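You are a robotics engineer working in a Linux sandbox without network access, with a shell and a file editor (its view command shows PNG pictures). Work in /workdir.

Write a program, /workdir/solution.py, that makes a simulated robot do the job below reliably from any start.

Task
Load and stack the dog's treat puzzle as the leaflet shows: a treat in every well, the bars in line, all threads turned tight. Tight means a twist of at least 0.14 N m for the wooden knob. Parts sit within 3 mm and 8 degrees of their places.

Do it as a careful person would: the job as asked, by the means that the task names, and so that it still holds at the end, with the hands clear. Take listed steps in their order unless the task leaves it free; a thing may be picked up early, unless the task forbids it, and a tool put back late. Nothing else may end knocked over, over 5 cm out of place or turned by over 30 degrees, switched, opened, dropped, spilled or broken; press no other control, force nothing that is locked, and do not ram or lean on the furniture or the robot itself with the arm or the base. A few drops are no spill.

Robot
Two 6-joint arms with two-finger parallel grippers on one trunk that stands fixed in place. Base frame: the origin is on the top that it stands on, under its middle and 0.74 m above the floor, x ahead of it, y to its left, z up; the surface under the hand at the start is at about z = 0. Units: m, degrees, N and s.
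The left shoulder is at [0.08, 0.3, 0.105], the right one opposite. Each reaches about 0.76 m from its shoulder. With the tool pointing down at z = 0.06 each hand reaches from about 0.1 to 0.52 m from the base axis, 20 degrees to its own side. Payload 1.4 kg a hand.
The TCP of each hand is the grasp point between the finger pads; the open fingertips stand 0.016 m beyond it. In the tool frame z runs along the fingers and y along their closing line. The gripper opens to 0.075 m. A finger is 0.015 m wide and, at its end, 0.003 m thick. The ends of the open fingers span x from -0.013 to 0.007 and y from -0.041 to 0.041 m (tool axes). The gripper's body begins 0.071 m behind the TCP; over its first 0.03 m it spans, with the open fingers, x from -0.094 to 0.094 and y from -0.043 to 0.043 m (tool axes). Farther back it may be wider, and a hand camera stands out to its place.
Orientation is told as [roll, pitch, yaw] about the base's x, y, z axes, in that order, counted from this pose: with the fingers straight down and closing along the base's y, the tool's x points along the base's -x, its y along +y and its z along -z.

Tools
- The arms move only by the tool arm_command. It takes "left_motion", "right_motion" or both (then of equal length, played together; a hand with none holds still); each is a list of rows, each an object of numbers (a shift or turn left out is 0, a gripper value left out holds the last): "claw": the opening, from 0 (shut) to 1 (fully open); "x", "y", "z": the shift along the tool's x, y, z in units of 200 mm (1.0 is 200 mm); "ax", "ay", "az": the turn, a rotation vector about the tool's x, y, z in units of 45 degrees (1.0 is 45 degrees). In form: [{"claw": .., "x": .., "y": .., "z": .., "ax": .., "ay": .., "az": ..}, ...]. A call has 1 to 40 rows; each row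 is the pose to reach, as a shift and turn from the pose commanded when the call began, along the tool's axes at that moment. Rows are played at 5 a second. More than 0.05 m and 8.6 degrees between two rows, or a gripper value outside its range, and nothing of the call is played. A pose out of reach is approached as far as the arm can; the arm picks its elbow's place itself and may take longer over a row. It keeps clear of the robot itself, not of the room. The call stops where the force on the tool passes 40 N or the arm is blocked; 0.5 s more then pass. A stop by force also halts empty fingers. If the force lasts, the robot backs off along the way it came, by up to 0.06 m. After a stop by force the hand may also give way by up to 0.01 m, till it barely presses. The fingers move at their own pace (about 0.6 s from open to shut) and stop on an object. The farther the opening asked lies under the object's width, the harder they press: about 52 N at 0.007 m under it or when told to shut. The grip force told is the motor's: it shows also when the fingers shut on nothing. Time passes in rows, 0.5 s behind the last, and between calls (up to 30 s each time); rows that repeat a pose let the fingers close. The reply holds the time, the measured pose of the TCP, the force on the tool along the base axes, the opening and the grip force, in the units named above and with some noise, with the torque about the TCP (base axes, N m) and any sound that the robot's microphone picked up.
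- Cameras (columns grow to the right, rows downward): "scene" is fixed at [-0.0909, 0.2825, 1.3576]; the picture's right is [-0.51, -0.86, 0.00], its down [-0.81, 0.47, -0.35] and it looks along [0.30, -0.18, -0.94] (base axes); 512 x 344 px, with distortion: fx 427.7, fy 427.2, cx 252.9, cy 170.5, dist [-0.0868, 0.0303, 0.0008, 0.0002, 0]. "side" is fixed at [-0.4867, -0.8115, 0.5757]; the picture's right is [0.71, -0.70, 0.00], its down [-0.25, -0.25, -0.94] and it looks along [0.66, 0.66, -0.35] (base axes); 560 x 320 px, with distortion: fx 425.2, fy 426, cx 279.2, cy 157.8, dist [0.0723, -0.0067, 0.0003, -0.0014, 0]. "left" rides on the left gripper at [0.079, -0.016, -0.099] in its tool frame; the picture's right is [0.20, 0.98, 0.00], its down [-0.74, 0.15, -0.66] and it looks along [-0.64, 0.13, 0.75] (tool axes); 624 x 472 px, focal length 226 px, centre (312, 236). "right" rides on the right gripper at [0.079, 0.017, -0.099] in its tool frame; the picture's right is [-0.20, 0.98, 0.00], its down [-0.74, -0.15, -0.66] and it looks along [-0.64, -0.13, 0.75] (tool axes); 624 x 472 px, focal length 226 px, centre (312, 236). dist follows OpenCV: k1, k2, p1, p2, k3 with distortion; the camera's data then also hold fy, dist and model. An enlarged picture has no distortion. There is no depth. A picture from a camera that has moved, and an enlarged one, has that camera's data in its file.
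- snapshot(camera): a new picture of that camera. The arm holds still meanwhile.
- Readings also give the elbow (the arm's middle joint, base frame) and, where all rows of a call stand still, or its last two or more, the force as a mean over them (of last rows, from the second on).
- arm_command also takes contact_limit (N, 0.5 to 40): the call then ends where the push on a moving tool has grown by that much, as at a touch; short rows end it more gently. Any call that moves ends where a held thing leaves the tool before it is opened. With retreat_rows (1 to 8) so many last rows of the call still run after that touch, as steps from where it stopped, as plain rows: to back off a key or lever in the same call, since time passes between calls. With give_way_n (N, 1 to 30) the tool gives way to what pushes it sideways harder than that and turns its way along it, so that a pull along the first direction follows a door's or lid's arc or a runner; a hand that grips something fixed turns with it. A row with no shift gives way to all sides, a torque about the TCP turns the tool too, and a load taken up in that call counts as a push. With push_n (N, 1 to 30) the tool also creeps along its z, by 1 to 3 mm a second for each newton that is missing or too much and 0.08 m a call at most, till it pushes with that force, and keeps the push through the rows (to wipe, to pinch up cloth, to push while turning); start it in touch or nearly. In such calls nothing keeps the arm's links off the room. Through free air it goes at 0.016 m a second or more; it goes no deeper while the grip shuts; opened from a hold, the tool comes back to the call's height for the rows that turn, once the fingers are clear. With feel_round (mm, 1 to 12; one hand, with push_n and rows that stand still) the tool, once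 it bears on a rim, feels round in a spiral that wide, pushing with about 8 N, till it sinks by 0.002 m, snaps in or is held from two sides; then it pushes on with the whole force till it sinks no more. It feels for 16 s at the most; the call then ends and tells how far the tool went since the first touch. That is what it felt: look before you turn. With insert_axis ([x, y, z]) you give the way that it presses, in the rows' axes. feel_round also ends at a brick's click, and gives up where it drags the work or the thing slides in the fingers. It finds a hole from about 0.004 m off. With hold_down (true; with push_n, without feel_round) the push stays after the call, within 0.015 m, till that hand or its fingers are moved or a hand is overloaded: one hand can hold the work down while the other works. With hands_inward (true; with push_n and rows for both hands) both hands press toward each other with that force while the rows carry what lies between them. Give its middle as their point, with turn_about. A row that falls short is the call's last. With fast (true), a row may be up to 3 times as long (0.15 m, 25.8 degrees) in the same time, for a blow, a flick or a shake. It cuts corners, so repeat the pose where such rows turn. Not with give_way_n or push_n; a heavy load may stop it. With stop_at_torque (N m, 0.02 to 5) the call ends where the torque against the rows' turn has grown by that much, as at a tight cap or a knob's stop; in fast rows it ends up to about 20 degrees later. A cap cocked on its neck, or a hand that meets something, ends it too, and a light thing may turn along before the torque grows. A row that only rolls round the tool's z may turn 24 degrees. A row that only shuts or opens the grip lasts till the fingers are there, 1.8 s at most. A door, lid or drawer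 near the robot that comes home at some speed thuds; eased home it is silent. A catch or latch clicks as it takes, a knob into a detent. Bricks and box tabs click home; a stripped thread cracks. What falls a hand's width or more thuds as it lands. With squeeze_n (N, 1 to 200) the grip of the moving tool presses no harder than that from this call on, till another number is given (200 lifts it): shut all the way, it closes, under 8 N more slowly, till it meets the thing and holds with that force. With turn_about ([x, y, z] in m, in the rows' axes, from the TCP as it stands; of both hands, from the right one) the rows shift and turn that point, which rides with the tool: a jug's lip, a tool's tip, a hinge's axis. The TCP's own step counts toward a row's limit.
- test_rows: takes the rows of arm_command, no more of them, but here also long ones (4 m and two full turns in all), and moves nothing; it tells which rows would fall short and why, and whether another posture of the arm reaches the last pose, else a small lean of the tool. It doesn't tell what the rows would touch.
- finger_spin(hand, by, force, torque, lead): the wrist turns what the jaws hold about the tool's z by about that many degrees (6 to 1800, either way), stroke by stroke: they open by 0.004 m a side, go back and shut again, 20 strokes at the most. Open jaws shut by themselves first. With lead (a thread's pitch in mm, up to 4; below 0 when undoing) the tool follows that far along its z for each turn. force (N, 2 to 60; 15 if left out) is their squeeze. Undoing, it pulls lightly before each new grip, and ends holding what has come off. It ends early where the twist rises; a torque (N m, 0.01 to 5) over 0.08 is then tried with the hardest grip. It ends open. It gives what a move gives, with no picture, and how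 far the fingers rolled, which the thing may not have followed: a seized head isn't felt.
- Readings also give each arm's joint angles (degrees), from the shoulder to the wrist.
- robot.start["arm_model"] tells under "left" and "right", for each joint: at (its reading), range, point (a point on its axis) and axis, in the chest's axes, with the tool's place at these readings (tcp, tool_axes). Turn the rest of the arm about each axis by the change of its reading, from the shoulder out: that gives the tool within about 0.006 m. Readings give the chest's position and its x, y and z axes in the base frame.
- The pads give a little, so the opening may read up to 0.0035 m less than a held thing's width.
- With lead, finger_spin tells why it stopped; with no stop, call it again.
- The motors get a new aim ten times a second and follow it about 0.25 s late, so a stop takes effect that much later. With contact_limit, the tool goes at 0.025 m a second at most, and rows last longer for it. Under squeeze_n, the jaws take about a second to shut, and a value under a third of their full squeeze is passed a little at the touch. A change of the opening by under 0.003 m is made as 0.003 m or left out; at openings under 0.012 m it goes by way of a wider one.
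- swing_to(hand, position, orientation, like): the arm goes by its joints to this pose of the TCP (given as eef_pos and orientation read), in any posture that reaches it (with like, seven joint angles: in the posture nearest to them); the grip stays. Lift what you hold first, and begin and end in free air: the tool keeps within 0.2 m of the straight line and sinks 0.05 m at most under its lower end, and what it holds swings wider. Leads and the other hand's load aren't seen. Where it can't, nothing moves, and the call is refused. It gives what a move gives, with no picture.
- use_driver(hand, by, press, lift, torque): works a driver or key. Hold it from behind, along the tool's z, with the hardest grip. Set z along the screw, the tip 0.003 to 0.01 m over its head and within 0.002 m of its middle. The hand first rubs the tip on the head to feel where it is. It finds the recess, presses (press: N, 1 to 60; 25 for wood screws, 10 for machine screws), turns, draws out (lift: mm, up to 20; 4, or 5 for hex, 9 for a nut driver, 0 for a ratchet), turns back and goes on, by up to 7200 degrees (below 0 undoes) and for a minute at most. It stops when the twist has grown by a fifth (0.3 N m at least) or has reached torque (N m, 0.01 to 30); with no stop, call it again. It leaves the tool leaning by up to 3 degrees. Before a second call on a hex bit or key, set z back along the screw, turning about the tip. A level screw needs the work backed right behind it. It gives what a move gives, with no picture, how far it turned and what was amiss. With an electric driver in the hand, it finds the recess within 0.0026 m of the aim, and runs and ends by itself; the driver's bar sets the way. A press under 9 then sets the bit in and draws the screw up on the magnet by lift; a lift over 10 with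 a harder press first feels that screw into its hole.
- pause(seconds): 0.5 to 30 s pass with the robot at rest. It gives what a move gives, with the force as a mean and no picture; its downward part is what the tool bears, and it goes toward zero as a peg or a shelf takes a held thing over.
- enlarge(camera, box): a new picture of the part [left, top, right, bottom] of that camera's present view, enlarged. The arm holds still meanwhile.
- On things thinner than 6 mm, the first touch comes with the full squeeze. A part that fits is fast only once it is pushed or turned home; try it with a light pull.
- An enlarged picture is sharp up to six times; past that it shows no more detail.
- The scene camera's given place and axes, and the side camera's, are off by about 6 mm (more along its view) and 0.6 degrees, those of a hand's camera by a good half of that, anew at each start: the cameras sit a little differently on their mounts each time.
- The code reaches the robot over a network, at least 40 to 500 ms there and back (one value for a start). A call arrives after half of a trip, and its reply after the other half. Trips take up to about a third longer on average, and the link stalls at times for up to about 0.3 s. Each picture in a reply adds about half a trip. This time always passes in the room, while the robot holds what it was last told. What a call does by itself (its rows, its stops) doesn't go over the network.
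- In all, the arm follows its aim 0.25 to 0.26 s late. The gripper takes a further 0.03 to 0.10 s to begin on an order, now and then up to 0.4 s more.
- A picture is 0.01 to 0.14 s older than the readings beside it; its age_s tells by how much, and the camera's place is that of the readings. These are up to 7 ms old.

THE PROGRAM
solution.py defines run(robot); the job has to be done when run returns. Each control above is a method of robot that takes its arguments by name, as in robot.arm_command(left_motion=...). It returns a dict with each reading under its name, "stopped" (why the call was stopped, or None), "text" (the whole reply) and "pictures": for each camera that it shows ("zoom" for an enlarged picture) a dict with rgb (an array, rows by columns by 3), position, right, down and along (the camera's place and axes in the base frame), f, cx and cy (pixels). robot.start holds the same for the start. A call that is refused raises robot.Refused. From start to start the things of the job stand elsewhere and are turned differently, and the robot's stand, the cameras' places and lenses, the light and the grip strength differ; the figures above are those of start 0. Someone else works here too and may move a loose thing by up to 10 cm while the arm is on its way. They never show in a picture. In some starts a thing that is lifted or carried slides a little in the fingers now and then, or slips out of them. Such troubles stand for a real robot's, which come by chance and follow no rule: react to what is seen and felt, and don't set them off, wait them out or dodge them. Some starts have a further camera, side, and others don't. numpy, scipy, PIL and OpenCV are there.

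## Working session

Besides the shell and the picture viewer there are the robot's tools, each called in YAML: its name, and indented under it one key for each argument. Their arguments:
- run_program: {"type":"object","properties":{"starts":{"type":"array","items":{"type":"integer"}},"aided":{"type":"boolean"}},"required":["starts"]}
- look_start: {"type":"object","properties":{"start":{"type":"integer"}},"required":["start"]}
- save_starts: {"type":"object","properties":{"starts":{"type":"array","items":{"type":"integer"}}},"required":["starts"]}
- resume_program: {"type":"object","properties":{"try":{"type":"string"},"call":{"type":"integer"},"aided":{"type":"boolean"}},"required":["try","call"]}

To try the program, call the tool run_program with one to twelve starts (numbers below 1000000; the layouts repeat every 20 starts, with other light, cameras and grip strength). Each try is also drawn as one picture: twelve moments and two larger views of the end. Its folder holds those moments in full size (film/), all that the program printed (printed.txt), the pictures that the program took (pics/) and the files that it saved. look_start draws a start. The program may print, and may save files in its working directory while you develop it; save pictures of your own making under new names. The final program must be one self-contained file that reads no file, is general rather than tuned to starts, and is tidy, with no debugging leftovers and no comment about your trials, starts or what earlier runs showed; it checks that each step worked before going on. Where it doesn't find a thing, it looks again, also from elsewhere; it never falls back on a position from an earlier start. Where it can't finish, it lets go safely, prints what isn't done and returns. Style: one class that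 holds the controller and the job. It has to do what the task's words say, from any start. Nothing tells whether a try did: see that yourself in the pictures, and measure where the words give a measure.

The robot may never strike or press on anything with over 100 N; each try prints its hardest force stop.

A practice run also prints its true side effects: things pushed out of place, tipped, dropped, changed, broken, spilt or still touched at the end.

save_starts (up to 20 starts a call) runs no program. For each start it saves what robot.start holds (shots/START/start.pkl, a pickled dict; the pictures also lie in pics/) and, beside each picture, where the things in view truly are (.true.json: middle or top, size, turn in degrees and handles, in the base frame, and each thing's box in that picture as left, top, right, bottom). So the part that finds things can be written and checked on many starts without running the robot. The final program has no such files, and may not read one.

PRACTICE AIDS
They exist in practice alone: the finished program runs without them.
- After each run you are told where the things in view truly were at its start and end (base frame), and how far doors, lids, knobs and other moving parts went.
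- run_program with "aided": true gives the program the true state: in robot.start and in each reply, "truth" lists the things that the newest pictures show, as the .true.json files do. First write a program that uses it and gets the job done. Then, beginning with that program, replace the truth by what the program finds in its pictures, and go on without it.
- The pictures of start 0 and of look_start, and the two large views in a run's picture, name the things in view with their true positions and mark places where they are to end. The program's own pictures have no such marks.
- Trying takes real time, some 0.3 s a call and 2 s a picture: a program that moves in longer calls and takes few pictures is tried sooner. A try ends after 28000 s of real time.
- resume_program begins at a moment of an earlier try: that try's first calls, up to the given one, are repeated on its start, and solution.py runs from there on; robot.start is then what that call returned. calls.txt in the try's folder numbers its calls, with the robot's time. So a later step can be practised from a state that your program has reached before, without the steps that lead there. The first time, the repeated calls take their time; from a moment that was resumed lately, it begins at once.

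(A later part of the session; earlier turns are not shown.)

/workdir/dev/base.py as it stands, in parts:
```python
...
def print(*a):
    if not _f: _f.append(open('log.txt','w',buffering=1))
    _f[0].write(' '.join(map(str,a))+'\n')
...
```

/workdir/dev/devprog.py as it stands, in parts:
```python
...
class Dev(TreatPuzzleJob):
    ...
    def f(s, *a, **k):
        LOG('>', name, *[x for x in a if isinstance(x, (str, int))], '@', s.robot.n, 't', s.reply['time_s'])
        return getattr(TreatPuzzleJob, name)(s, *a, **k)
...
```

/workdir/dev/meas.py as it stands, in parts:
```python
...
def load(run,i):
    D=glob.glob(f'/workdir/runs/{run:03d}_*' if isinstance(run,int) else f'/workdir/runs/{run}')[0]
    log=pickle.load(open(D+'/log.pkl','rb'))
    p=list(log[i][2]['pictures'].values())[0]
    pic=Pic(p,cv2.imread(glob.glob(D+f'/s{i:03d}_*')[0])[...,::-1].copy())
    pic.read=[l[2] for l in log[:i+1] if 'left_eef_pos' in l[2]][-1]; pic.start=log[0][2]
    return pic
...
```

run_program:
  starts: [201,202,205,208,209,211,212,218,213,215,210,206]

```text
start 201: the program ran to its end; ended at 843 s after 290 calls; force stops 0; side effects: none; picture: runs/036_start201/film.png
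truly, at the start (base frame, m): treat puzzle base middle [0.302, -0.051, 0.049], turned -12.0 degrees; beige dog treat middle [0.418, -0.221, 0.011], turned -57.0 degrees; beige dog treat middle [0.367, -0.266, 0.011], turned 132.0 degrees; blue treat bar middle [0.38, 0.28, 0.015], turned -90.0 degrees; brown dog treat middle [0.391, -0.397, 0.007], turned 67.0 degrees; brown dog treat middle [0.356, -0.345, 0.011], turned 169.0 degrees; yellow treat bar middle [0.465, 0.28, 0.015], turned -90.0 degrees; green dog treat middle [0.311, -0.197, 0.011], turned 142.0 degrees; green dog treat middle [0.318, -0.394, 0.007], turned 3.0 degrees; red cover bar middle [0.295, 0.28, 0.011], turned -90.0 degrees; wooden knob middle [0.452, -0.275, 0.02], turned 90.0 degrees; puzzle parts tray middle [0.38, 0.28, 0.007], turned -90.0 degrees; dog treat tray middle [0.37, -0.275, 0.007], turned -90.0 degrees; leaflet middle [0.635, 0.04, 0.133], turned -92.0 degrees
truly, at the end (base frame, m): treat puzzle base middle [0.302, -0.051, 0.049], turned -12.0 degrees; beige dog treat middle [0.237, -0.038, 0.018], turned -12.0 degrees; beige dog treat middle [0.369, -0.067, 0.018], turned 168.0 degrees; blue treat bar middle [0.302, -0.051, 0.039], turned -12.0 degrees; brown dog treat middle [0.369, -0.066, 0.04], turned -12.0 degrees; brown dog treat middle [0.236, -0.036, 0.04], turned 169.0 degrees; yellow treat bar middle [0.302, -0.051, 0.061], turned -13.0 degrees; green dog treat middle [0.368, -0.066, 0.062], turned 168.0 degrees; green dog treat middle [0.237, -0.037, 0.062], turned -13.0 degrees; red cover bar middle [0.301, -0.051, 0.079], turned -12.0 degrees; wooden knob middle [0.302, -0.051, 0.103], turned 148.0 degrees; puzzle parts tray middle [0.38, 0.28, 0.007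], turned -90.0 degrees
The puzzle is loaded, in line and tight.

start 202: the program ran to its end; ended at 746 s after 295 calls; force stops 0; side effects: none; picture: runs/036_start202/film.png
truly, at the start (base frame, m): treat puzzle base middle [0.268, 0.031, 0.049], turned 18.0 degrees; beige dog treat middle [0.409, -0.313, 0.011], turned -71.0 degrees; beige dog treat middle [0.259, -0.286, 0.011], turned -93.0 degrees; blue treat bar middle [0.33, 0.33, 0.015], turned -90.0 degrees; brown dog treat middle [0.262, -0.223, 0.011], turned 125.0 degrees; brown dog treat middle [0.311, -0.288, 0.011], turned -84.0 degrees; yellow treat bar middle [0.415, 0.33, 0.015], turned -90.0 degrees; green dog treat middle [0.242, -0.106, 0.007], turned 149.0 degrees; green dog treat middle [0.363, -0.29, 0.011], turned -75.0 degrees; red cover bar middle [0.245, 0.33, 0.011], turned -90.0 degrees; wooden knob middle [0.413, -0.234, 0.02], turned 92.0 degrees; puzzle parts tray middle [0.33, 0.33, 0.007], turned -90.0 degrees; dog treat tray middle [0.331, -0.237, 0.007], turned -88.0 degrees; leaflet middle [0.58, 0.04, 0.133], turned -90.0 degrees
truly, at the end (base frame, m): treat puzzle base middle [0.268, 0.031, 0.049], turned 17.0 degrees; beige dog treat middle [0.332, 0.051, 0.018], turned 18.0 degrees; beige dog treat middle [0.205, 0.01, 0.018], turned -164.0 degrees; blue treat bar middle [0.268, 0.031, 0.039], turned -163.0 degrees; brown dog treat middle [0.203, 0.01, 0.04], turned -163.0 degrees; brown dog treat middle [0.332, 0.052, 0.04], turned 18.0 degrees; yellow treat bar middle [0.268, 0.03, 0.061], turned -163.0 degrees; green dog treat middle [0.203, 0.01, 0.062], turned -161.0 degrees; green dog treat middle [0.332, 0.051, 0.062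], turned 18.0 degrees; red cover bar middle [0.268, 0.03, 0.079], turned -162.0 degrees; wooden knob middle [0.268, 0.031, 0.103], turned 135.0 degrees; puzzle parts tray middle [0.33, 0.33, 0.007], turned -90.0 degrees; dog treat tray middle [0.331, -0.237, 0.007], turned -88.0 degrees
The puzzle is loaded, in line and tight.

start 205: the program ran to its end; ended at 965 s after 402 calls; force stops 0; side effects: none; picture: runs/036_start205/film.png
truly, at the start (base frame, m): treat puzzle base middle [0.324, 0.09, 0.049], turned -24.0 degrees; beige dog treat middle [0.382, -0.107, 0.011], turned 12.0 degrees; beige dog treat middle [0.236, -0.233, 0.011], turned 155.0 degrees; blue treat bar middle [0.33, 0.38, 0.015], turned -90.0 degrees; brown dog treat middle [0.327, -0.242, 0.011], turned -159.0 degrees; brown dog treat middle [0.302, -0.167, 0.011], turned 81.0 degrees; yellow treat bar middle [0.415, 0.38, 0.015], turned -90.0 degrees; green dog treat middle [0.319, -0.076, 0.011], turned -164.0 degrees; green dog treat middle [0.259, -0.145, 0.011], turned -7.0 degrees; red cover bar middle [0.245, 0.38, 0.011], turned -90.0 degrees; wooden knob middle [0.398, -0.166, 0.02], turned 85.0 degrees; puzzle parts tray middle [0.33, 0.38, 0.007], turned -90.0 degrees; dog treat tray middle [0.316, -0.159, 0.007], turned -95.0 degrees; leaflet middle [0.58, 0.09, 0.133], turned -90.0 degrees
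truly, at the end (base frame, m): treat puzzle base middle [0.324, 0.09, 0.049], turned -24.0 degrees; beige dog treat middle [0.262, 0.119, 0.018], turned -24.0 degrees; beige dog treat middle [0.386, 0.063, 0.018], turned 155.0 degrees; blue treat bar middle [0.324, 0.09, 0.039], turned 156.0 degrees; brown dog treat middle [0.263, 0.117, 0.04], turned 155.0 degrees; brown dog treat middle [0.387, 0.062, 0.04], turned -24.0 degrees; yellow treat bar middle [0.325, 0.09, 0.061], turned 156.0 degrees; green dog treat middle [0.264, 0.117, 0.062], turned -25.0 degrees; green dog treat middle [0.387, 0.062, 0.062], turned -25.0 degrees; red cover bar middle [0.323, 0.09, 0.079], turned 156.0 degrees; wooden knob middle [0.324, 0.09, 0.103], turned 135.0 degrees; puzzle parts tray middle [0.33, 0.38, 0.007], turned -90.0 degrees
Setback: the beige treat 1 isn't where it should be
Setback: the left arm didn't finish its move (stopped in row 12 (left hand): the held thing left the tool; the commanded pose is now the measured one)
Setback: the red bar isn't where it should be
Setback: the red bar isn't where it should be
Setback: the red bar isn't where it should be
The puzzle is loaded, in line and tight.

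start 208: the program ran to its end; ended at 869 s after 305 calls; force stops 0; side effects: none; picture: runs/036_start208/film.png
truly, at the start (base frame, m): treat puzzle base middle [0.227, 0.084, 0.049], turned -1.0 degrees; beige dog treat middle [0.343, -0.171, 0.011], turned -122.0 degrees; beige dog treat middle [0.305, -0.343, 0.007], turned 146.0 degrees; blue treat bar middle [0.28, 0.33, 0.015], turned -90.0 degrees; brown dog treat middle [0.3, -0.241, 0.011], turned 88.0 degrees; brown dog treat middle [0.245, -0.248, 0.011], turned 16.0 degrees; yellow treat bar middle [0.365, 0.33, 0.015], turned -90.0 degrees; green dog treat middle [0.248, -0.179, 0.011], turned -95.0 degrees; green dog treat middle [0.194, -0.245, 0.011], turned -60.0 degrees; red cover bar middle [0.195, 0.33, 0.011], turned -90.0 degrees; wooden knob middle [0.352, -0.225, 0.02], turned 90.0 degrees; puzzle parts tray middle [0.28, 0.33, 0.007], turned -90.0 degrees; dog treat tray middle [0.27, -0.225, 0.007], turned -90.0 degrees; leaflet middle [0.541, 0.034, 0.133], turned -90.0 degrees
truly, at the end (base frame, m): treat puzzle base middle [0.226, 0.084, 0.049], turned -1.0 degrees; beige dog treat middle [0.159, 0.085, 0.018], turned 179.0 degrees; beige dog treat middle [0.293, 0.085, 0.018], turned 179.0 degrees; blue treat bar middle [0.226, 0.085, 0.039], turned 178.0 degrees; brown dog treat middle [0.294, 0.084, 0.04], turned -1.0 degrees; brown dog treat middle [0.157, 0.088, 0.04], turned -2.0 degrees; yellow treat bar middle [0.226, 0.085, 0.061], turned 179.0 degrees; green dog treat middle [0.293, 0.084, 0.062], turned 179.0 degrees; green dog treat middle [0.158, 0.087, 0.062], turned -1.0 degrees; red cover bar middle [0.226, 0.084, 0.079],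 turned 179.0 degrees; wooden knob middle [0.226, 0.084, 0.103], turned 127.0 degrees; puzzle parts tray middle [0.28, 0.33, 0.007], turned -90.0 degrees; dog treat tray middle [0.27, -0.225, 0.007], turned -90.0 degrees
The puzzle is loaded, in line and tight.

start 209: the program ran to its end; ended at 907 s after 343 calls; force stops 0; side effects: none; picture: runs/036_start209/film.png
truly, at the start (base frame, m): treat puzzle base middle [0.249, 0.122, 0.049], turned -165.0 degrees; beige dog treat middle [0.3, -0.121, 0.011], turned -77.0 degrees; beige dog treat middle [0.196, -0.221, 0.011], turned -95.0 degrees; blue treat bar middle [0.28, 0.38, 0.015], turned -90.0 degrees; brown dog treat middle [0.208, -0.17, 0.011], turned 85.0 degrees; brown dog treat middle [0.275, -0.2, 0.011], turned -128.0 degrees; yellow treat bar middle [0.365, 0.38, 0.015], turned -90.0 degrees; green dog treat middle [0.252, -0.055, 0.007], turned 89.0 degrees; green dog treat middle [0.275, -0.293, 0.007], turned 161.0 degrees; red cover bar middle [0.195, 0.38, 0.011], turned -90.0 degrees; wooden knob middle [0.352, -0.175, 0.02], turned 90.0 degrees; puzzle parts tray middle [0.28, 0.38, 0.007], turned -90.0 degrees; dog treat tray middle [0.27, -0.175, 0.007], turned -90.0 degrees; leaflet middle [0.531, 0.096, 0.133], turned -91.0 degrees
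truly, at the end (base frame, m): treat puzzle base middle [0.249, 0.122, 0.049], turned -165.0 degrees; beige dog treat middle [0.315, 0.14, 0.018], turned 15.0 degrees; beige dog treat middle [0.183, 0.104, 0.018], turned -163.0 degrees; blue treat bar middle [0.249, 0.122, 0.039], turned -165.0 degrees; brown dog treat middle [0.314, 0.14, 0.04], turned -165.0 degrees; brown dog treat middle [0.183, 0.105, 0.04], turned -165.0 degrees; yellow treat bar middle [0.248, 0.122, 0.061], turned -164.0 degrees; green dog treat middle [0.314, 0.141, 0.062], turned -164.0 degrees; green dog treat middle [0.184, 0.103, 0.062], turned -164.0 degrees; red cover bar middle [0.248, 0.122, 0.079], turned -164.0 degrees; wooden knob middle [0.249, 0.122, 0.103], turned 160.0 degrees; puzzle parts tray middle [0.28, 0.38, 0.007], turned -90.0 degrees; dog treat tray middle [0.27, -0.175, 0.007], turned -90.0 degrees
The puzzle is loaded, in line and tight.

start 211: the program ran to its end; ended at 843 s after 317 calls; force stops 0; side effects: none; picture: runs/036_start211/film.png
truly, at the start (base frame, m): treat puzzle base middle [0.351, 0.076, 0.049], turned -20.0 degrees; beige dog treat middle [0.436, -0.17, 0.011], turned 73.0 degrees; beige dog treat middle [0.393, -0.199, 0.011], turned 75.0 degrees; blue treat bar middle [0.38, 0.33, 0.015], turned -90.0 degrees; brown dog treat middle [0.401, -0.273, 0.011], turned -163.0 degrees; brown dog treat middle [0.326, -0.235, 0.011], turned -162.0 degrees; yellow treat bar middle [0.465, 0.33, 0.015], turned -90.0 degrees; green dog treat middle [0.365, -0.343, 0.007], turned -49.0 degrees; green dog treat middle [0.347, -0.148, 0.011], turned 104.0 degrees; red cover bar middle [0.295, 0.33, 0.011], turned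 -90.0 degrees; wooden knob middle [0.452, -0.225, 0.02], turned 90.0 degrees; puzzle parts tray middle [0.38, 0.33, 0.007], turned -90.0 degrees; dog treat tray middle [0.37, -0.225, 0.007], turned -90.0 degrees; leaflet middle [0.636, 0.035, 0.133], turned -91.0 degrees
truly, at the end (base frame, m): treat puzzle base middle [0.351, 0.076, 0.049], turned -20.0 degrees; beige dog treat middle [0.288, 0.1, 0.018], turned -20.0 degrees; beige dog treat middle [0.416, 0.053, 0.018], turned -19.0 degrees; blue treat bar middle [0.351, 0.077, 0.039], turned 160.0 degrees; brown dog treat middle [0.414, 0.053, 0.04], turned -22.0 degrees; brown dog treat middle [0.287, 0.101, 0.04], turned 161.0 degrees; yellow treat bar middle [0.352, 0.076, 0.061], turned 160.0 degrees; green dog treat middle [0.416, 0.053, 0.062], turned 160.0 degrees; red cover bar middle [0.351, 0.077, 0.079], turned 160.0 degrees; wooden knob middle [0.351, 0.076, 0.103], turned 103.0 degrees; puzzle parts tray middle [0.38, 0.33, 0.007], turned -90.0 degrees
The puzzle is loaded, in line and tight.

start 212: the program ran to its end; ended at 870 s after 312 calls; force stops 0; side effects: none; picture: runs/036_start212/film.png
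truly, at the start (base frame, m): treat puzzle base middle [0.299, -0.03, 0.049], turned 29.0 degrees; beige dog treat middle [0.406, -0.252, 0.011], turned -71.0 degrees; beige dog treat middle [0.305, -0.373, 0.011], turned -4.0 degrees; blue treat bar middle [0.38, 0.23, 0.015], turned -90.0 degrees; brown dog treat middle [0.318, -0.321, 0.011], turned 31.0 degrees; brown dog treat middle [0.297, -0.264, 0.011], turned -168.0 degrees; yellow treat bar middle [0.465, 0.23, 0.015], turned -90.0 degrees; green dog treat middle [0.337, -0.441, 0.007], turned 33.0 degrees; green dog treat middle [0.391, -0.38, 0.011], turned -178.0 degrees; red cover bar middle [0.295, 0.23, 0.011], turned -90.0 degrees; wooden knob middle [0.464, -0.3, 0.02], turned 96.0 degrees; dog treat tray middle [0.382, -0.309, 0.007], turned -84.0 degrees; puzzle parts tray middle [0.38, 0.23, 0.007], turned -90.0 degrees; perch tray middle [0.3, 0.37, -0.188], turned -90.0 degrees; leaflet middle [0.639, -0.051, 0.133], turned -91.0 degrees
truly, at the end (base frame, m): treat puzzle base middle [0.299, -0.032, 0.049], turned 29.0 degrees; beige dog treat middle [0.241, -0.067, 0.018], turned 30.0 degrees; beige dog treat middle [0.359, 0.0, 0.018], turned 31.0 degrees; blue treat bar middle [0.3, -0.032, 0.039], turned 30.0 degrees; brown dog treat middle [0.359, 0.002, 0.04], turned 30.0 degrees; brown dog treat middle [0.239, -0.065, 0.04], turned -150.0 degrees; yellow treat bar middle [0.299, -0.031, 0.061], turned 30.0 degrees; green dog treat middle [0.357, 0.002, 0.062], turned 30.0 degrees; green dog treat middle [0.24, -0.065, 0.062], turned -150.0 degrees; red cover bar middle [0.299, -0.032, 0.079], turned -151.0 degrees; wooden knob middle [0.299, -0.032, 0.103], turned 143.0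 degrees; perch tray middle [0.3, 0.37, -0.188], turned -90.0 degrees; dog treat tray middle [0.382, -0.308, 0.007], turned -84.0 degrees; puzzle parts tray middle [0.38, 0.23, 0.007], turned -90.0 degrees
Setback: the brown treat 1 isn't where it should be
The puzzle is loaded, in line and tight.

start 218: the program ran to its end; ended at 731 s after 284 calls; force stops 0; side effects: none; picture: runs/036_start218/film.png
truly, at the start (base frame, m): treat puzzle base middle [0.314, 0.055, 0.049], turned 174.0 degrees; beige dog treat middle [0.398, -0.13, 0.011], turned -75.0 degrees; beige dog treat middle [0.298, -0.233, 0.011], turned -93.0 degrees; blue treat bar middle [0.38, 0.33, 0.015], turned -90.0 degrees; brown dog treat middle [0.337, -0.19, 0.011], turned -176.0 degrees; brown dog treat middle [0.388, -0.188, 0.011], turned -4.0 degrees; yellow treat bar middle [0.465, 0.33, 0.015], turned -90.0 degrees; green dog treat middle [0.346, -0.14, 0.011], turned -93.0 degrees; green dog treat middle [0.434, -0.248, 0.011], turned 166.0 degrees; red cover bar middle [0.295, 0.33, 0.011], turned -90.0 degrees; wooden knob middle [0.452, -0.182, 0.02], turned 92.0 degrees; puzzle parts tray middle [0.38, 0.33, 0.007], turned -90.0 degrees; dog treat tray middle [0.37, -0.185, 0.007], turned -88.0 degrees; leaflet middle [0.629, 0.062, 0.133], turned -90.0 degrees; cooling tray middle [0.595, -0.38, -0.188], turned -90.0 degrees; lemon bar middle [0.595, -0.425, -0.179], turned -92.0 degrees
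truly, at the end (base frame, m): treat puzzle base middle [0.314, 0.055, 0.049], turned 174.0 degrees; beige dog treat middle [0.381, 0.048, 0.018], turned 175.0 degrees; beige dog treat middle [0.246, 0.062, 0.018], turned 175.0 degrees; blue treat bar middle [0.314, 0.056, 0.039], turned 174.0 degrees; brown dog treat middle [0.382, 0.049, 0.04], turned 174.0 degrees; brown dog treat middle [0.247, 0.062, 0.04], turned -6.0 degrees; yellow treat bar middle [0.314, 0.055, 0.061], turned 174.0 degrees; green dog treat middle [0.246, 0.061, 0.062], turned 175.0 degrees; green dog treat middle [0.382, 0.049, 0.062], turned 175.0 degrees; red cover bar middle [0.313, 0.055, 0.079], turned 174.0 degrees; wooden knob middle [0.314, 0.055, 0.103], turned 123.0 degrees; puzzle parts tray middle [0.38, 0.33, 0.007], turned -90.0 degrees
The puzzle is loaded, in line and tight.

start 213: the program ran to its end; ended at 857 s after 343 calls; force stops 0; side effects: none; picture: runs/036_start213/film.png
truly, at the start (base frame, m): treat puzzle base middle [0.403, -0.006, 0.049], turned -106.0 degrees; beige dog treat middle [0.41, -0.205, 0.011], turned -64.0 degrees; beige dog treat middle [0.296, -0.321, 0.011], turned -95.0 degrees; blue treat bar middle [0.38, 0.28, 0.015], turned -90.0 degrees; brown dog treat middle [0.275, -0.228, 0.011], turned 126.0 degrees; brown dog treat middle [0.348, -0.325, 0.011], turned -86.0 degrees; yellow treat bar middle [0.465, 0.28, 0.015], turned -90.0 degrees; green dog treat middle [0.348, -0.229, 0.011], turned -95.0 degrees; green dog treat middle [0.424, -0.351, 0.011], turned 14.0 degrees; red cover bar middle [0.295, 0.28, 0.011], turned -90.0 degrees; wooden knob middle [0.452, -0.275, 0.02], turned 90.0 degrees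; puzzle parts tray middle [0.38, 0.28, 0.007], turned -90.0 degrees; dog treat tray middle [0.37, -0.275, 0.007], turned -90.0 degrees; leaflet middle [0.623, -0.086, 0.133], turned -91.0 degrees
truly, at the end (base frame, m): treat puzzle base middle [0.403, -0.006, 0.049], turned -106.0 degrees; beige dog treat middle [0.422, 0.06, 0.018], turned 74.0 degrees; beige dog treat middle [0.385, -0.07, 0.018], turned -106.0 degrees; blue treat bar middle [0.403, -0.006, 0.039], turned -106.0 degrees; brown dog treat middle [0.423, 0.062, 0.04], turned -105.0 degrees; brown dog treat middle [0.385, -0.071, 0.04], turned -106.0 degrees; yellow treat bar middle [0.403, -0.005, 0.061], turned -106.0 degrees; green dog treat middle [0.384, -0.07, 0.062], turned -106.0 degrees; green dog treat middle [0.422, 0.061, 0.062], turned 74.0 degrees; red cover bar middle [0.403, -0.005, 0.079], turned -106.0 degrees; wooden knob middle [0.403, -0.006, 0.103], turned 125.0 degrees; dog treat tray middle [0.37, -0.275, 0.007], turned -90.0 degrees
Setback: the brown treat 1 isn't where it should be
The puzzle is loaded, in line and tight.

start 215: the program ran to its end; ended at 794 s after 319 calls; force stops 0; side effects: none; picture: runs/036_start215/film.png
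truly, at the start (base frame, m): treat puzzle base middle [0.28, 0.112, 0.049], turned 36.0 degrees; beige dog treat middle [0.386, -0.103, 0.011], turned -146.0 degrees; beige dog treat middle [0.234, -0.198, 0.011], turned 104.0 degrees; blue treat bar middle [0.33, 0.38, 0.015], turned -90.0 degrees; brown dog treat middle [0.276, -0.133, 0.011], turned -110.0 degrees; brown dog treat middle [0.346, -0.254, 0.011], turned 83.0 degrees; yellow treat bar middle [0.415, 0.38, 0.015], turned -90.0 degrees; green dog treat middle [0.336, -0.144, 0.011], turned -63.0 degrees; green dog treat middle [0.279, -0.293, 0.007], turned -148.0 degrees; red cover bar middle [0.245, 0.38, 0.011], turned -90.0 degrees; wooden knob middle [0.402, -0.175, 0.02], turned 90.0 degrees; puzzle parts tray middle [0.33, 0.38, 0.007], turned -90.0 degrees; dog treat tray middle [0.32, -0.175, 0.007], turned -90.0 degrees; leaflet middle [0.584, 0.091, 0.133], turned -90.0 degrees; lemon bar middle [0.545, -0.375, -0.179], turned -92.0 degrees; cooling tray middle [0.545, -0.33, -0.188], turned -90.0 degrees
truly, at the end (base frame, m): treat puzzle base middle [0.28, 0.112, 0.049], turned 36.0 degrees; beige dog treat middle [0.225, 0.072, 0.018], turned -144.0 degrees; beige dog treat middle [0.335, 0.152, 0.018], turned -145.0 degrees; blue treat bar middle [0.279, 0.112, 0.039], turned -145.0 degrees; brown dog treat middle [0.224, 0.073, 0.04], turned 36.0 degrees; yellow treat bar middle [0.28, 0.112, 0.061], turned -144.0 degrees; green dog treat middle [0.334, 0.153, 0.062], turned 35.0 degrees; green dog treat middle [0.226, 0.073, 0.062], turned -144.0 degrees; red cover bar middle [0.28, 0.111, 0.079], turned -144.0 degrees; wooden knob middle [0.28, 0.112, 0.103], turned 135.0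 degrees; puzzle parts tray middle [0.33, 0.38, 0.007], turned -90.0 degrees; dog treat tray middle [0.32, -0.175, 0.007], turned -90.0 degrees
Setback: the brown treat 1 isn't where it should be
The puzzle is loaded, in line and tight.

start 210: the program ran to its end; ended at 1030 s after 377 calls; force stops 0; side effects: none; picture: runs/036_start210/film.png
truly, at the start (base frame, m): treat puzzle base middle [0.358, 0.088, 0.049], turned -91.0 degrees; beige dog treat middle [0.262, -0.061, 0.007], turned 18.0 degrees; beige dog treat middle [0.234, -0.186, 0.011], turned 163.0 degrees; blue treat bar middle [0.33, 0.38, 0.015], turned -90.0 degrees; brown dog treat middle [0.251, -0.144, 0.011], turned 12.0 degrees; brown dog treat middle [0.383, -0.297, 0.007], turned 98.0 degrees; yellow treat bar middle [0.415, 0.38, 0.015], turned -90.0 degrees; green dog treat middle [0.306, -0.197, 0.011], turned 179.0 degrees; green dog treat middle [0.344, -0.126, 0.011], turned 30.0 degrees; red cover bar middle [0.245, 0.38, 0.011], turned -90.0 degrees; wooden knob middle [0.402, -0.175, 0.02], turned 90.0 degrees; puzzle parts tray middle [0.33, 0.38, 0.007], turned -90.0 degrees; dog treat tray middle [0.32, -0.175, 0.007], turned -90.0 degrees; leaflet middle [0.586, 0.101, 0.133], turned -88.0 degrees
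truly, at the end (base frame, m): treat puzzle base middle [0.358, 0.088, 0.049], turned -91.0 degrees; beige dog treat middle [0.356, 0.021, 0.018], turned 89.0 degrees; beige dog treat middle [0.359, 0.156, 0.018], turned 90.0 degrees; blue treat bar middle [0.357, 0.087, 0.039], turned 89.0 degrees; brown dog treat middle [0.356, 0.02, 0.04], turned 89.0 degrees; brown dog treat middle [0.358, 0.156, 0.04], turned 90.0 degrees; yellow treat bar middle [0.358, 0.088, 0.061], turned 89.0 degrees; green dog treat middle [0.359, 0.154, 0.062], turned 89.0 degrees; green dog treat middle [0.357, 0.021, 0.062], turned 90.0 degrees; red cover bar middle [0.358, 0.088, 0.079], turned 89.0 degrees; wooden knob middle [0.358, 0.088, 0.103], turned 142.0 degrees; puzzle parts tray middle [0.33, 0.38, 0.007], turned -90.0 degrees
The puzzle is loaded, in line and tight.

start 206: the program ran to its end; ended at 955 s after 368 calls; force stops 0; side effects: none; picture: runs/036_start206/film.png
truly, at the start (base frame, m): treat puzzle base middle [0.336, 0.035, 0.049], turned -28.0 degrees; beige dog treat middle [0.415, -0.277, 0.011], turned 44.0 degrees; beige dog treat middle [0.397, -0.339, 0.007], turned -8.0 degrees; blue treat bar middle [0.38, 0.33, 0.015], turned -90.0 degrees; brown dog treat middle [0.296, -0.175, 0.011], turned -86.0 degrees; brown dog treat middle [0.331, -0.245, 0.011], turned -164.0 degrees; yellow treat bar middle [0.465, 0.33, 0.015], turned -90.0 degrees; green dog treat middle [0.35, -0.146, 0.011], turned 108.0 degrees; green dog treat middle [0.303, -0.309, 0.011], turned -178.0 degrees; red cover bar middle [0.295, 0.33, 0.011], turned -90.0 degrees; wooden knob middle [0.452, -0.225, 0.02], turned 90.0 degrees; puzzle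 parts tray middle [0.38, 0.33, 0.007], turned -90.0 degrees; dog treat tray middle [0.37, -0.225, 0.007], turned -90.0 degrees; leaflet middle [0.63, -0.041, 0.133], turned -90.0 degrees
truly, at the end (base frame, m): treat puzzle base middle [0.336, 0.035, 0.049], turned -28.0 degrees; beige dog treat middle [0.277, 0.067, 0.018], turned -27.0 degrees; beige dog treat middle [0.396, 0.003, 0.018], turned 152.0 degrees; blue treat bar middle [0.337, 0.035, 0.039], turned 152.0 degrees; brown dog treat middle [0.278, 0.066, 0.04], turned 152.0 degrees; brown dog treat middle [0.397, 0.003, 0.04], turned 152.0 degrees; yellow treat bar middle [0.336, 0.035, 0.061], turned 152.0 degrees; green dog treat middle [0.396, 0.003, 0.062], turned -28.0 degrees; green dog treat middle [0.277, 0.066, 0.062], turned -28.0 degrees; red cover bar middle [0.337, 0.035, 0.079], turned 152.0 degrees; wooden knob middle [0.336, 0.035, 0.103], turned 130.0 degrees; puzzle parts tray middle [0.38, 0.33, 0.007], turned -90.0 degrees
Setback: the beige treat 1 isn't where it should be
Setback: the left arm didn't finish its move (stopped in row 7 (left hand): the held thing left the tool; the commanded pose is now the measured one)
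The puzzle is loaded, in line and tight.
```

```bash
cd /workdir; cmp solution.py dev/final_036.py && cmp solution.py runs/036_start205/solution.py && echo same; python3 - <<'E'
import numpy as np
D={201:((302,-51,-12),[(237,-38,-12),(369,-67,168),(369,-66,-12),(236,-36,169),(368,-66,168),(237,-37,-13)],[(302,-51,-12),(302,-51,-13),(301,-51,-12)]),
202:((268,31,17),[(332,51,18),(205,10,-164),(203,10,-163),(332,52,18),(203,10,-161),(332,51,18)],[(268,31,-163),(268,30,-163),(268,30,-162)]),
205:((324,90,-24),[(262,119,-24),(386,63,155),(263,117,155),(387,62,-24),(264,117,-25),(387,62,-25)],[(324,90,156),(325,90,156),(323,90,156)]),
208:((226,84,-1),[(159,85,179),(293,85,179),(294,84,-1),(157,88,-2),(293,84,179),(158,87,-1)],[(226,85,178),(226,85,179),(226,84,179)]),
209:((249,122,-165),[(315,140,15),(183,104,-163),(314,140,-165),(183,105,-165),(314,141,-164),(184,103,-164)],[(249,122,-165),(248,122,-164),(248,122,-164)]),
211:((351,76,-20),[(288,100,-20),(416,53,-19),(414,53,-22),(287,101,161),(416,53,160),None],[(351,77,160),(352,76,160),(351,77,160)]),
212:((299,-32,29),[(241,-67,30),(359,0,31),(359,2,30),(239,-65,-150),(357,2,30),(240,-65,-150)],[(300,-32,30),(299,-31,30),(299,-32,-151)]),
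218:((314,55,174),[(381,48,175),(246,62,175),(382,49,174),(247,62,-6),(246,61,175),(382,49,175)],[(314,56,174),(314,55,174),(313,55,174)]),
213:((403,-6,-106),[(422,60,74),(385,-70,-106),(423,62,-105),(385,-71,-106),(384,-70,-106),(422,61,74)],[(403,-6,-106),(403,-5,-106),(403,-5,-106)]),
215:((280,112,36),[(225,72,-144),(335,152,-145),(224,73,36),None,(334,153,35),(226,73,-144)],[(279,112,-145),(280,112,-144),(280,111,-144)]),
210:((358,88,-91),[(356,21,89),(359,156,90),(356,20,89),(358,156,90),(359,154,89),(357,21,90)],[(357,87,89),(358,88,89),(358,88,89)]),
206:((336,35,-28),[(277,67,-27),(396,3,152),(278,66,152),(397,3,152),(396,3,-28),(277,66,-28)],[(337,35,152),(336,35,152),(337,35,152)])}
w=lambda a:abs((a+90)%180-90)
def off(t,b):
    u=68*np.array([np.cos(np.radians(b[2])),np.sin(np.radians(b[2]))]); return round(float(min(np.linalg.norm(np.subtract(t[:2],b[:2])-k*u) for k in (1,-1))),1)
for s,(b,T,B) in D.items():
    sup=[b,b,B[0],B[0],B[1],B[1]]
    print(s,'vs own well',max(off(t,p) for t,p in zip(T,sup) if t),'vs base',[off(t,b) for t in T if t],'bars',max(round(float(np.linalg.norm(np.subtract(t[:2],b[:2]))),1) for t in B),'deg',max(w(t[2]-b[2]) for t in T+B if t))
E
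python3 - <<'E'
import json,glob
fs=sorted(glob.glob('/workdir/runs/036_start205/pics/*_zoom.json'))
print(' '.join(f[-13:-10]+('s' if json.load(open(f))['position'][2]>1 else '') for f in fs[-62:]))
E
```

```text
same
201 vs own well 1.9 vs base [1.9, 1.9, 1.0, 1.0, 1.0, 1.5] bars 1.0 deg 1
202 vs own well 2.3 vs base [1.0, 2.3, 1.1, 1.5, 1.1, 1.0] bars 1.0 deg 2
205 vs own well 1.3 vs base [1.3, 0.7, 1.3, 0.9, 2.2, 0.9] bars 1.0 deg 1
208 vs own well 2.4 vs base [1.0, 2.4, 1.2, 3.0, 1.5, 1.8] bars 1.0 deg 1
209 vs own well 1.4 vs base [0.5, 0.5, 0.8, 0.7, 1.6, 1.6] bars 1.0 deg 2
211 vs own well 1.2 vs base [1.2, 1.1, 0.9, 1.7, 1.1] bars 1.0 deg 2
212 vs own well 2.5 vs base [2.5, 1.1, 1.2, 0.5, 1.8, 0.5] bars 1.0 deg 2
218 vs own well 1.3 vs base [0.6, 0.4, 1.2, 0.6, 1.2, 1.2] bars 1.0 deg 1
213 vs own well 2.9 vs base [0.7, 1.6, 2.9, 0.8, 1.4, 1.7] bars 1.0 deg 1
215 vs own well 1.4 vs base [0.0, 0.0, 1.4, 1.4, 1.4] bars 1.0 deg 1
210 vs own well 2.0 vs base [1.3, 0.2, 0.8, 1.2, 2.0, 1.0] bars 1.4 deg 1
206 vs own well 1.4 vs base [1.0, 0.1, 2.2, 1.0, 0.1, 1.4] bars 1.0 deg 1
150 154 161 162 175 178 180 194 200 201 209 211 218 219 230 232 239 240 249 253 255 269 276 277 287 290 298s 299s 300s 301s 302s 304 306 309s 310s 311s 312s 313s 315 317 319s 320s 321s 322s 323s 325 328 330s 331s 332s 333s 334s 336 342 343 353 356 367 368 384 388 453
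```

```bash
cd /workdir && cmp solution.py dev/final_036.py && wc -l solution.py && ls runs | tail -15 && cat runs/036_start205/printed.txt | tail -40
```

```text
1509 solution.py
034_start133
034_start60
035_start115
036_start201
036_start202
036_start205
036_start206
036_start208
036_start209
036_start210
036_start211
036_start212
036_start213
036_start215
036_start218
Setback: the beige treat 1 isn't where it should be
Setback: the left arm didn't finish its move (stopped in row 12 (left hand): the held thing left the tool; the commanded pose is now the measured one)
Setback: the red bar isn't where it should be
Setback: the red bar isn't where it should be
Setback: the red bar isn't where it should be
The puzzle is loaded, in line and tight.
```

```bash
cd /workdir && cat mont.py; ls runs/036_start205/pics | sed -n 1,400p | tr '\n' ' ' | cut -c1-3000; ls runs/036_start211 runs/036_start215
```

```text
import sys
from PIL import Image
def mont(files,out,cols=3,scale=1.0):
    ims=[Image.open(f).convert('RGB') for f in files]
    ims=[i.resize((int(i.width*scale),int(i.height*scale)),Image.LANCZOS) for i in ims]
    w=max(i.width for i in ims);h=max(i.height for i in ims)
    W=Image.new('RGB',(w*min(cols,len(ims)),h*((len(ims)+cols-1)//cols)))
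    for k,i in enumerate(ims): W.paste(i,((k%cols)*w,(k//cols)*h))
    W.save(out)
if __name__=='__main__':
    mont(sys.argv[4:],sys.argv[1],int(sys.argv[2]),float(sys.argv[3]))
000_left.json 000_left.png 000_right.json 000_right.png 000_scene.json 000_scene.png 000_side.json 000_side.png 004_zoom.json 004_zoom.png 005_zoom.json 005_zoom.png 007_zoom.json 007_zoom.png 008_zoom.json 008_zoom.png 009_zoom.json 009_zoom.png 010_zoom.json 010_zoom.png 011_zoom.json 011_zoom.png 012_zoom.json 012_zoom.png 013_zoom.json 013_zoom.png 016_zoom.json 016_zoom.png 017_zoom.json 017_zoom.png 019_zoom.json 019_zoom.png 024_zoom.json 024_zoom.png 025_zoom.json 025_zoom.png 027_zoom.json 027_zoom.png 030_zoom.json 030_zoom.png 038_zoom.json 038_zoom.png 039_zoom.json 039_zoom.png 049_zoom.json 049_zoom.png 052_zoom.json 052_zoom.png 060_zoom.json 060_zoom.png 061_zoom.json 061_zoom.png 076_zoom.json 076_zoom.png 080_zoom.json 080_zoom.png 083_zoom.json 083_zoom.png 085_zoom.json 085_zoom.png 086_zoom.json 086_zoom.png 088_zoom.json 088_zoom.png 089_zoom.json 089_zoom.png 090_zoom.json 090_zoom.png 091_zoom.json 091_zoom.png 092_zoom.json 092_zoom.png 093_zoom.json 093_zoom.png 094_zoom.json 094_zoom.png 095_zoom.json 095_zoom.png 096_zoom.json 096_zoom.png 098_zoom.json 098_zoom.png 099_zoom.json 099_zoom.png 100_zoom.json 100_zoom.png 101_zoom.json 101_zoom.png 103_zoom.json 103_zoom.png 104_zoom.json 104_zoom.png 107_zoom.json 107_zoom.png 109_zoom.json 109_zoom.png 117_zoom.json 117_zoom.png 118_zoom.json 118_zoom.png 129_zoom.json 129_zoom.png 132_zoom.json 132_zoom.png 139_zoom.json 139_zoom.png 140_zoom.json 140_zoom.png 150_zoom.json 150_zoom.png 154_zoom.json 154_zoom.png 161_zoom.json 161_zoom.png 162_zoom.json 162_zoom.png 175_zoom.json 175_zoom.png 178_zoom.json 178_zoom.png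 180_zoom.json 180_zoom.png 194_zoom.json 194_zoom.png 200_zoom.json 200_zoom.png 201_zoom.json 201_zoom.png 209_zoom.json 209_zoom.png 211_zoom.json 211_zoom.png 218_zoom.json 218_zoom.png 219_zoom.json 219_zoom.png 230_zoom.json 230_zoom.png 232_zoom.json 232_zoom.png 239_zoom.json 239_zoom.png 240_zoom.json 240_zoom.png 249_zoom.json 249_zoom.png 253_zoom.json 253_zoom.png 255_zoom.json 255_zoom.png 269_zoom.json 269_zoom.png 276_zoom.json 276_zoom.png 277_zoom.json 277_zoom.png 287_zoom.json 287_zoom.png 290_zoom.json 290_zoom.png 298_zoom.json 298_zoom.png 299_zoom.json 299_zoom.png 300_zoom.json 300_zoom.png 301_zoom.json 301_zoom.png 302_zoom.json 302_zoom.png 304_zoom.json 304_zoom.png 306_zoom.json 306_zoom.png 309_zoom.json 309_zoom.png 310_zoom.json 310_zoom.png 311_zoom.json 311_zoom.png 312_zoom.json 312_zoom.png 313_zoom.json 313_zoom.png 315_zoom.json 315_zoom.png 317_zoom.json 317_zoom.png 319_zoom.json 319_zoom.png 320_zoom.json 320_zoom.png 321_zoom.json 321_zoom.png 322_zoom.json 322_zoom.png 323_zoom.json 323_zoom.png 325_zoom.json 325_zoom.png 328_zoom.json 328_zoom.png 330_zoom.json 330_zoom.png 331_zoom.json 331_zoom.png 332_zoom.json 332_zoom.png 333_zoom.json 333_zoom.png 334_zoom.json 334_zoom.png 336_zoom.json 336_zoom.png 342_zoom.json 342_zoom.png 343_zoom.json 343_zoom.png 353_zoom.json 353_zoom.png 356_zoom.json 356_zoom.png
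runs/036_start211:
calls.txt
film
film.png
pics
printed.txt
solution.py

runs/036_start215:
calls.txt
film
film.png
pics
printed.txt
solution.py
```

```bash
cd /workdir && P=runs/036_start205/pics; python3 mont.py view/m.png 3 0.7 $P/287_zoom.png $P/290_zoom.png $P/302_zoom.png $P/304_zoom.png $P/306_zoom.png $P/315_zoom.png $P/317_zoom.png $P/325_zoom.png $P/328_zoom.png $P/334_zoom.png $P/336_zoom.png $P/342_zoom.png; sed -n 275,345p runs/036_start205/calls.txt | cut -c1-170
```

```text
275 560.0 s enlarge
276 564.8 s arm_command
277 564.9 s enlarge
278 565.3 s enlarge
279 565.6 s enlarge
280 566.0 s enlarge
281 568.2 s enlarge
282 572.2 s arm_command
283 572.4 s enlarge
284 575.3 s arm_command
285 575.4 s enlarge
286 580.2 s arm_command
287 580.4 s enlarge
288 580.8 s enlarge
289 581.1 s enlarge
290 581.5 s enlarge
291 583.7 s enlarge
292 587.7 s arm_command
293 587.8 s enlarge
294 589.7 s arm_command
295 591.8 s arm_command
296 593.4 s arm_command
297 595.4 s arm_command
298 598.6 s arm_command
299 598.8 s enlarge
300 599.2 s enlarge
301 601.8 s arm_command
302 602.9 s arm_command
303 604.9 s arm_command
304 607.0 s arm_command
305 608.9 s arm_command
306 610.9 s arm_command
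307 612.8 s arm_command
308 614.7 s arm_command
309 614.9 s enlarge
310 621.6 s arm_command
311 626.9 s arm_command
312 627.0 s enlarge
313 629.1 s arm_command
314 630.1 s arm_command
315 632.4 s arm_command
316 633.5 s arm_command
317 634.5 s arm_command
318 635.6 s arm_command
319 637.8 s arm_command
320 639.7 s arm_command
321 643.6 s arm_command
322 643.8 s enlarge
323 644.2 s enlarge
324 647.4 s arm_command
325 650.2 s arm_command
326 651.9 s arm_command
327 653.7 s arm_command
328 654.8 s arm_command
329 656.8 s arm_command
330 657.9 s arm_command
331 659.0 s arm_command
332 660.1 s arm_command
333 662.0 s arm_command
334 663.0 s arm_command
335 664.9 s arm_command
336 666.5 s arm_command
337 668.2 s arm_command
338 669.9 s arm_command
339 670.0 s enlarge
340 677.4 s arm_command
341 683.3 s arm_command
342 683.4 s enlarge
343 685.4 s arm_command
344 687.6 s arm_command
345 688.6 s arm_command
```

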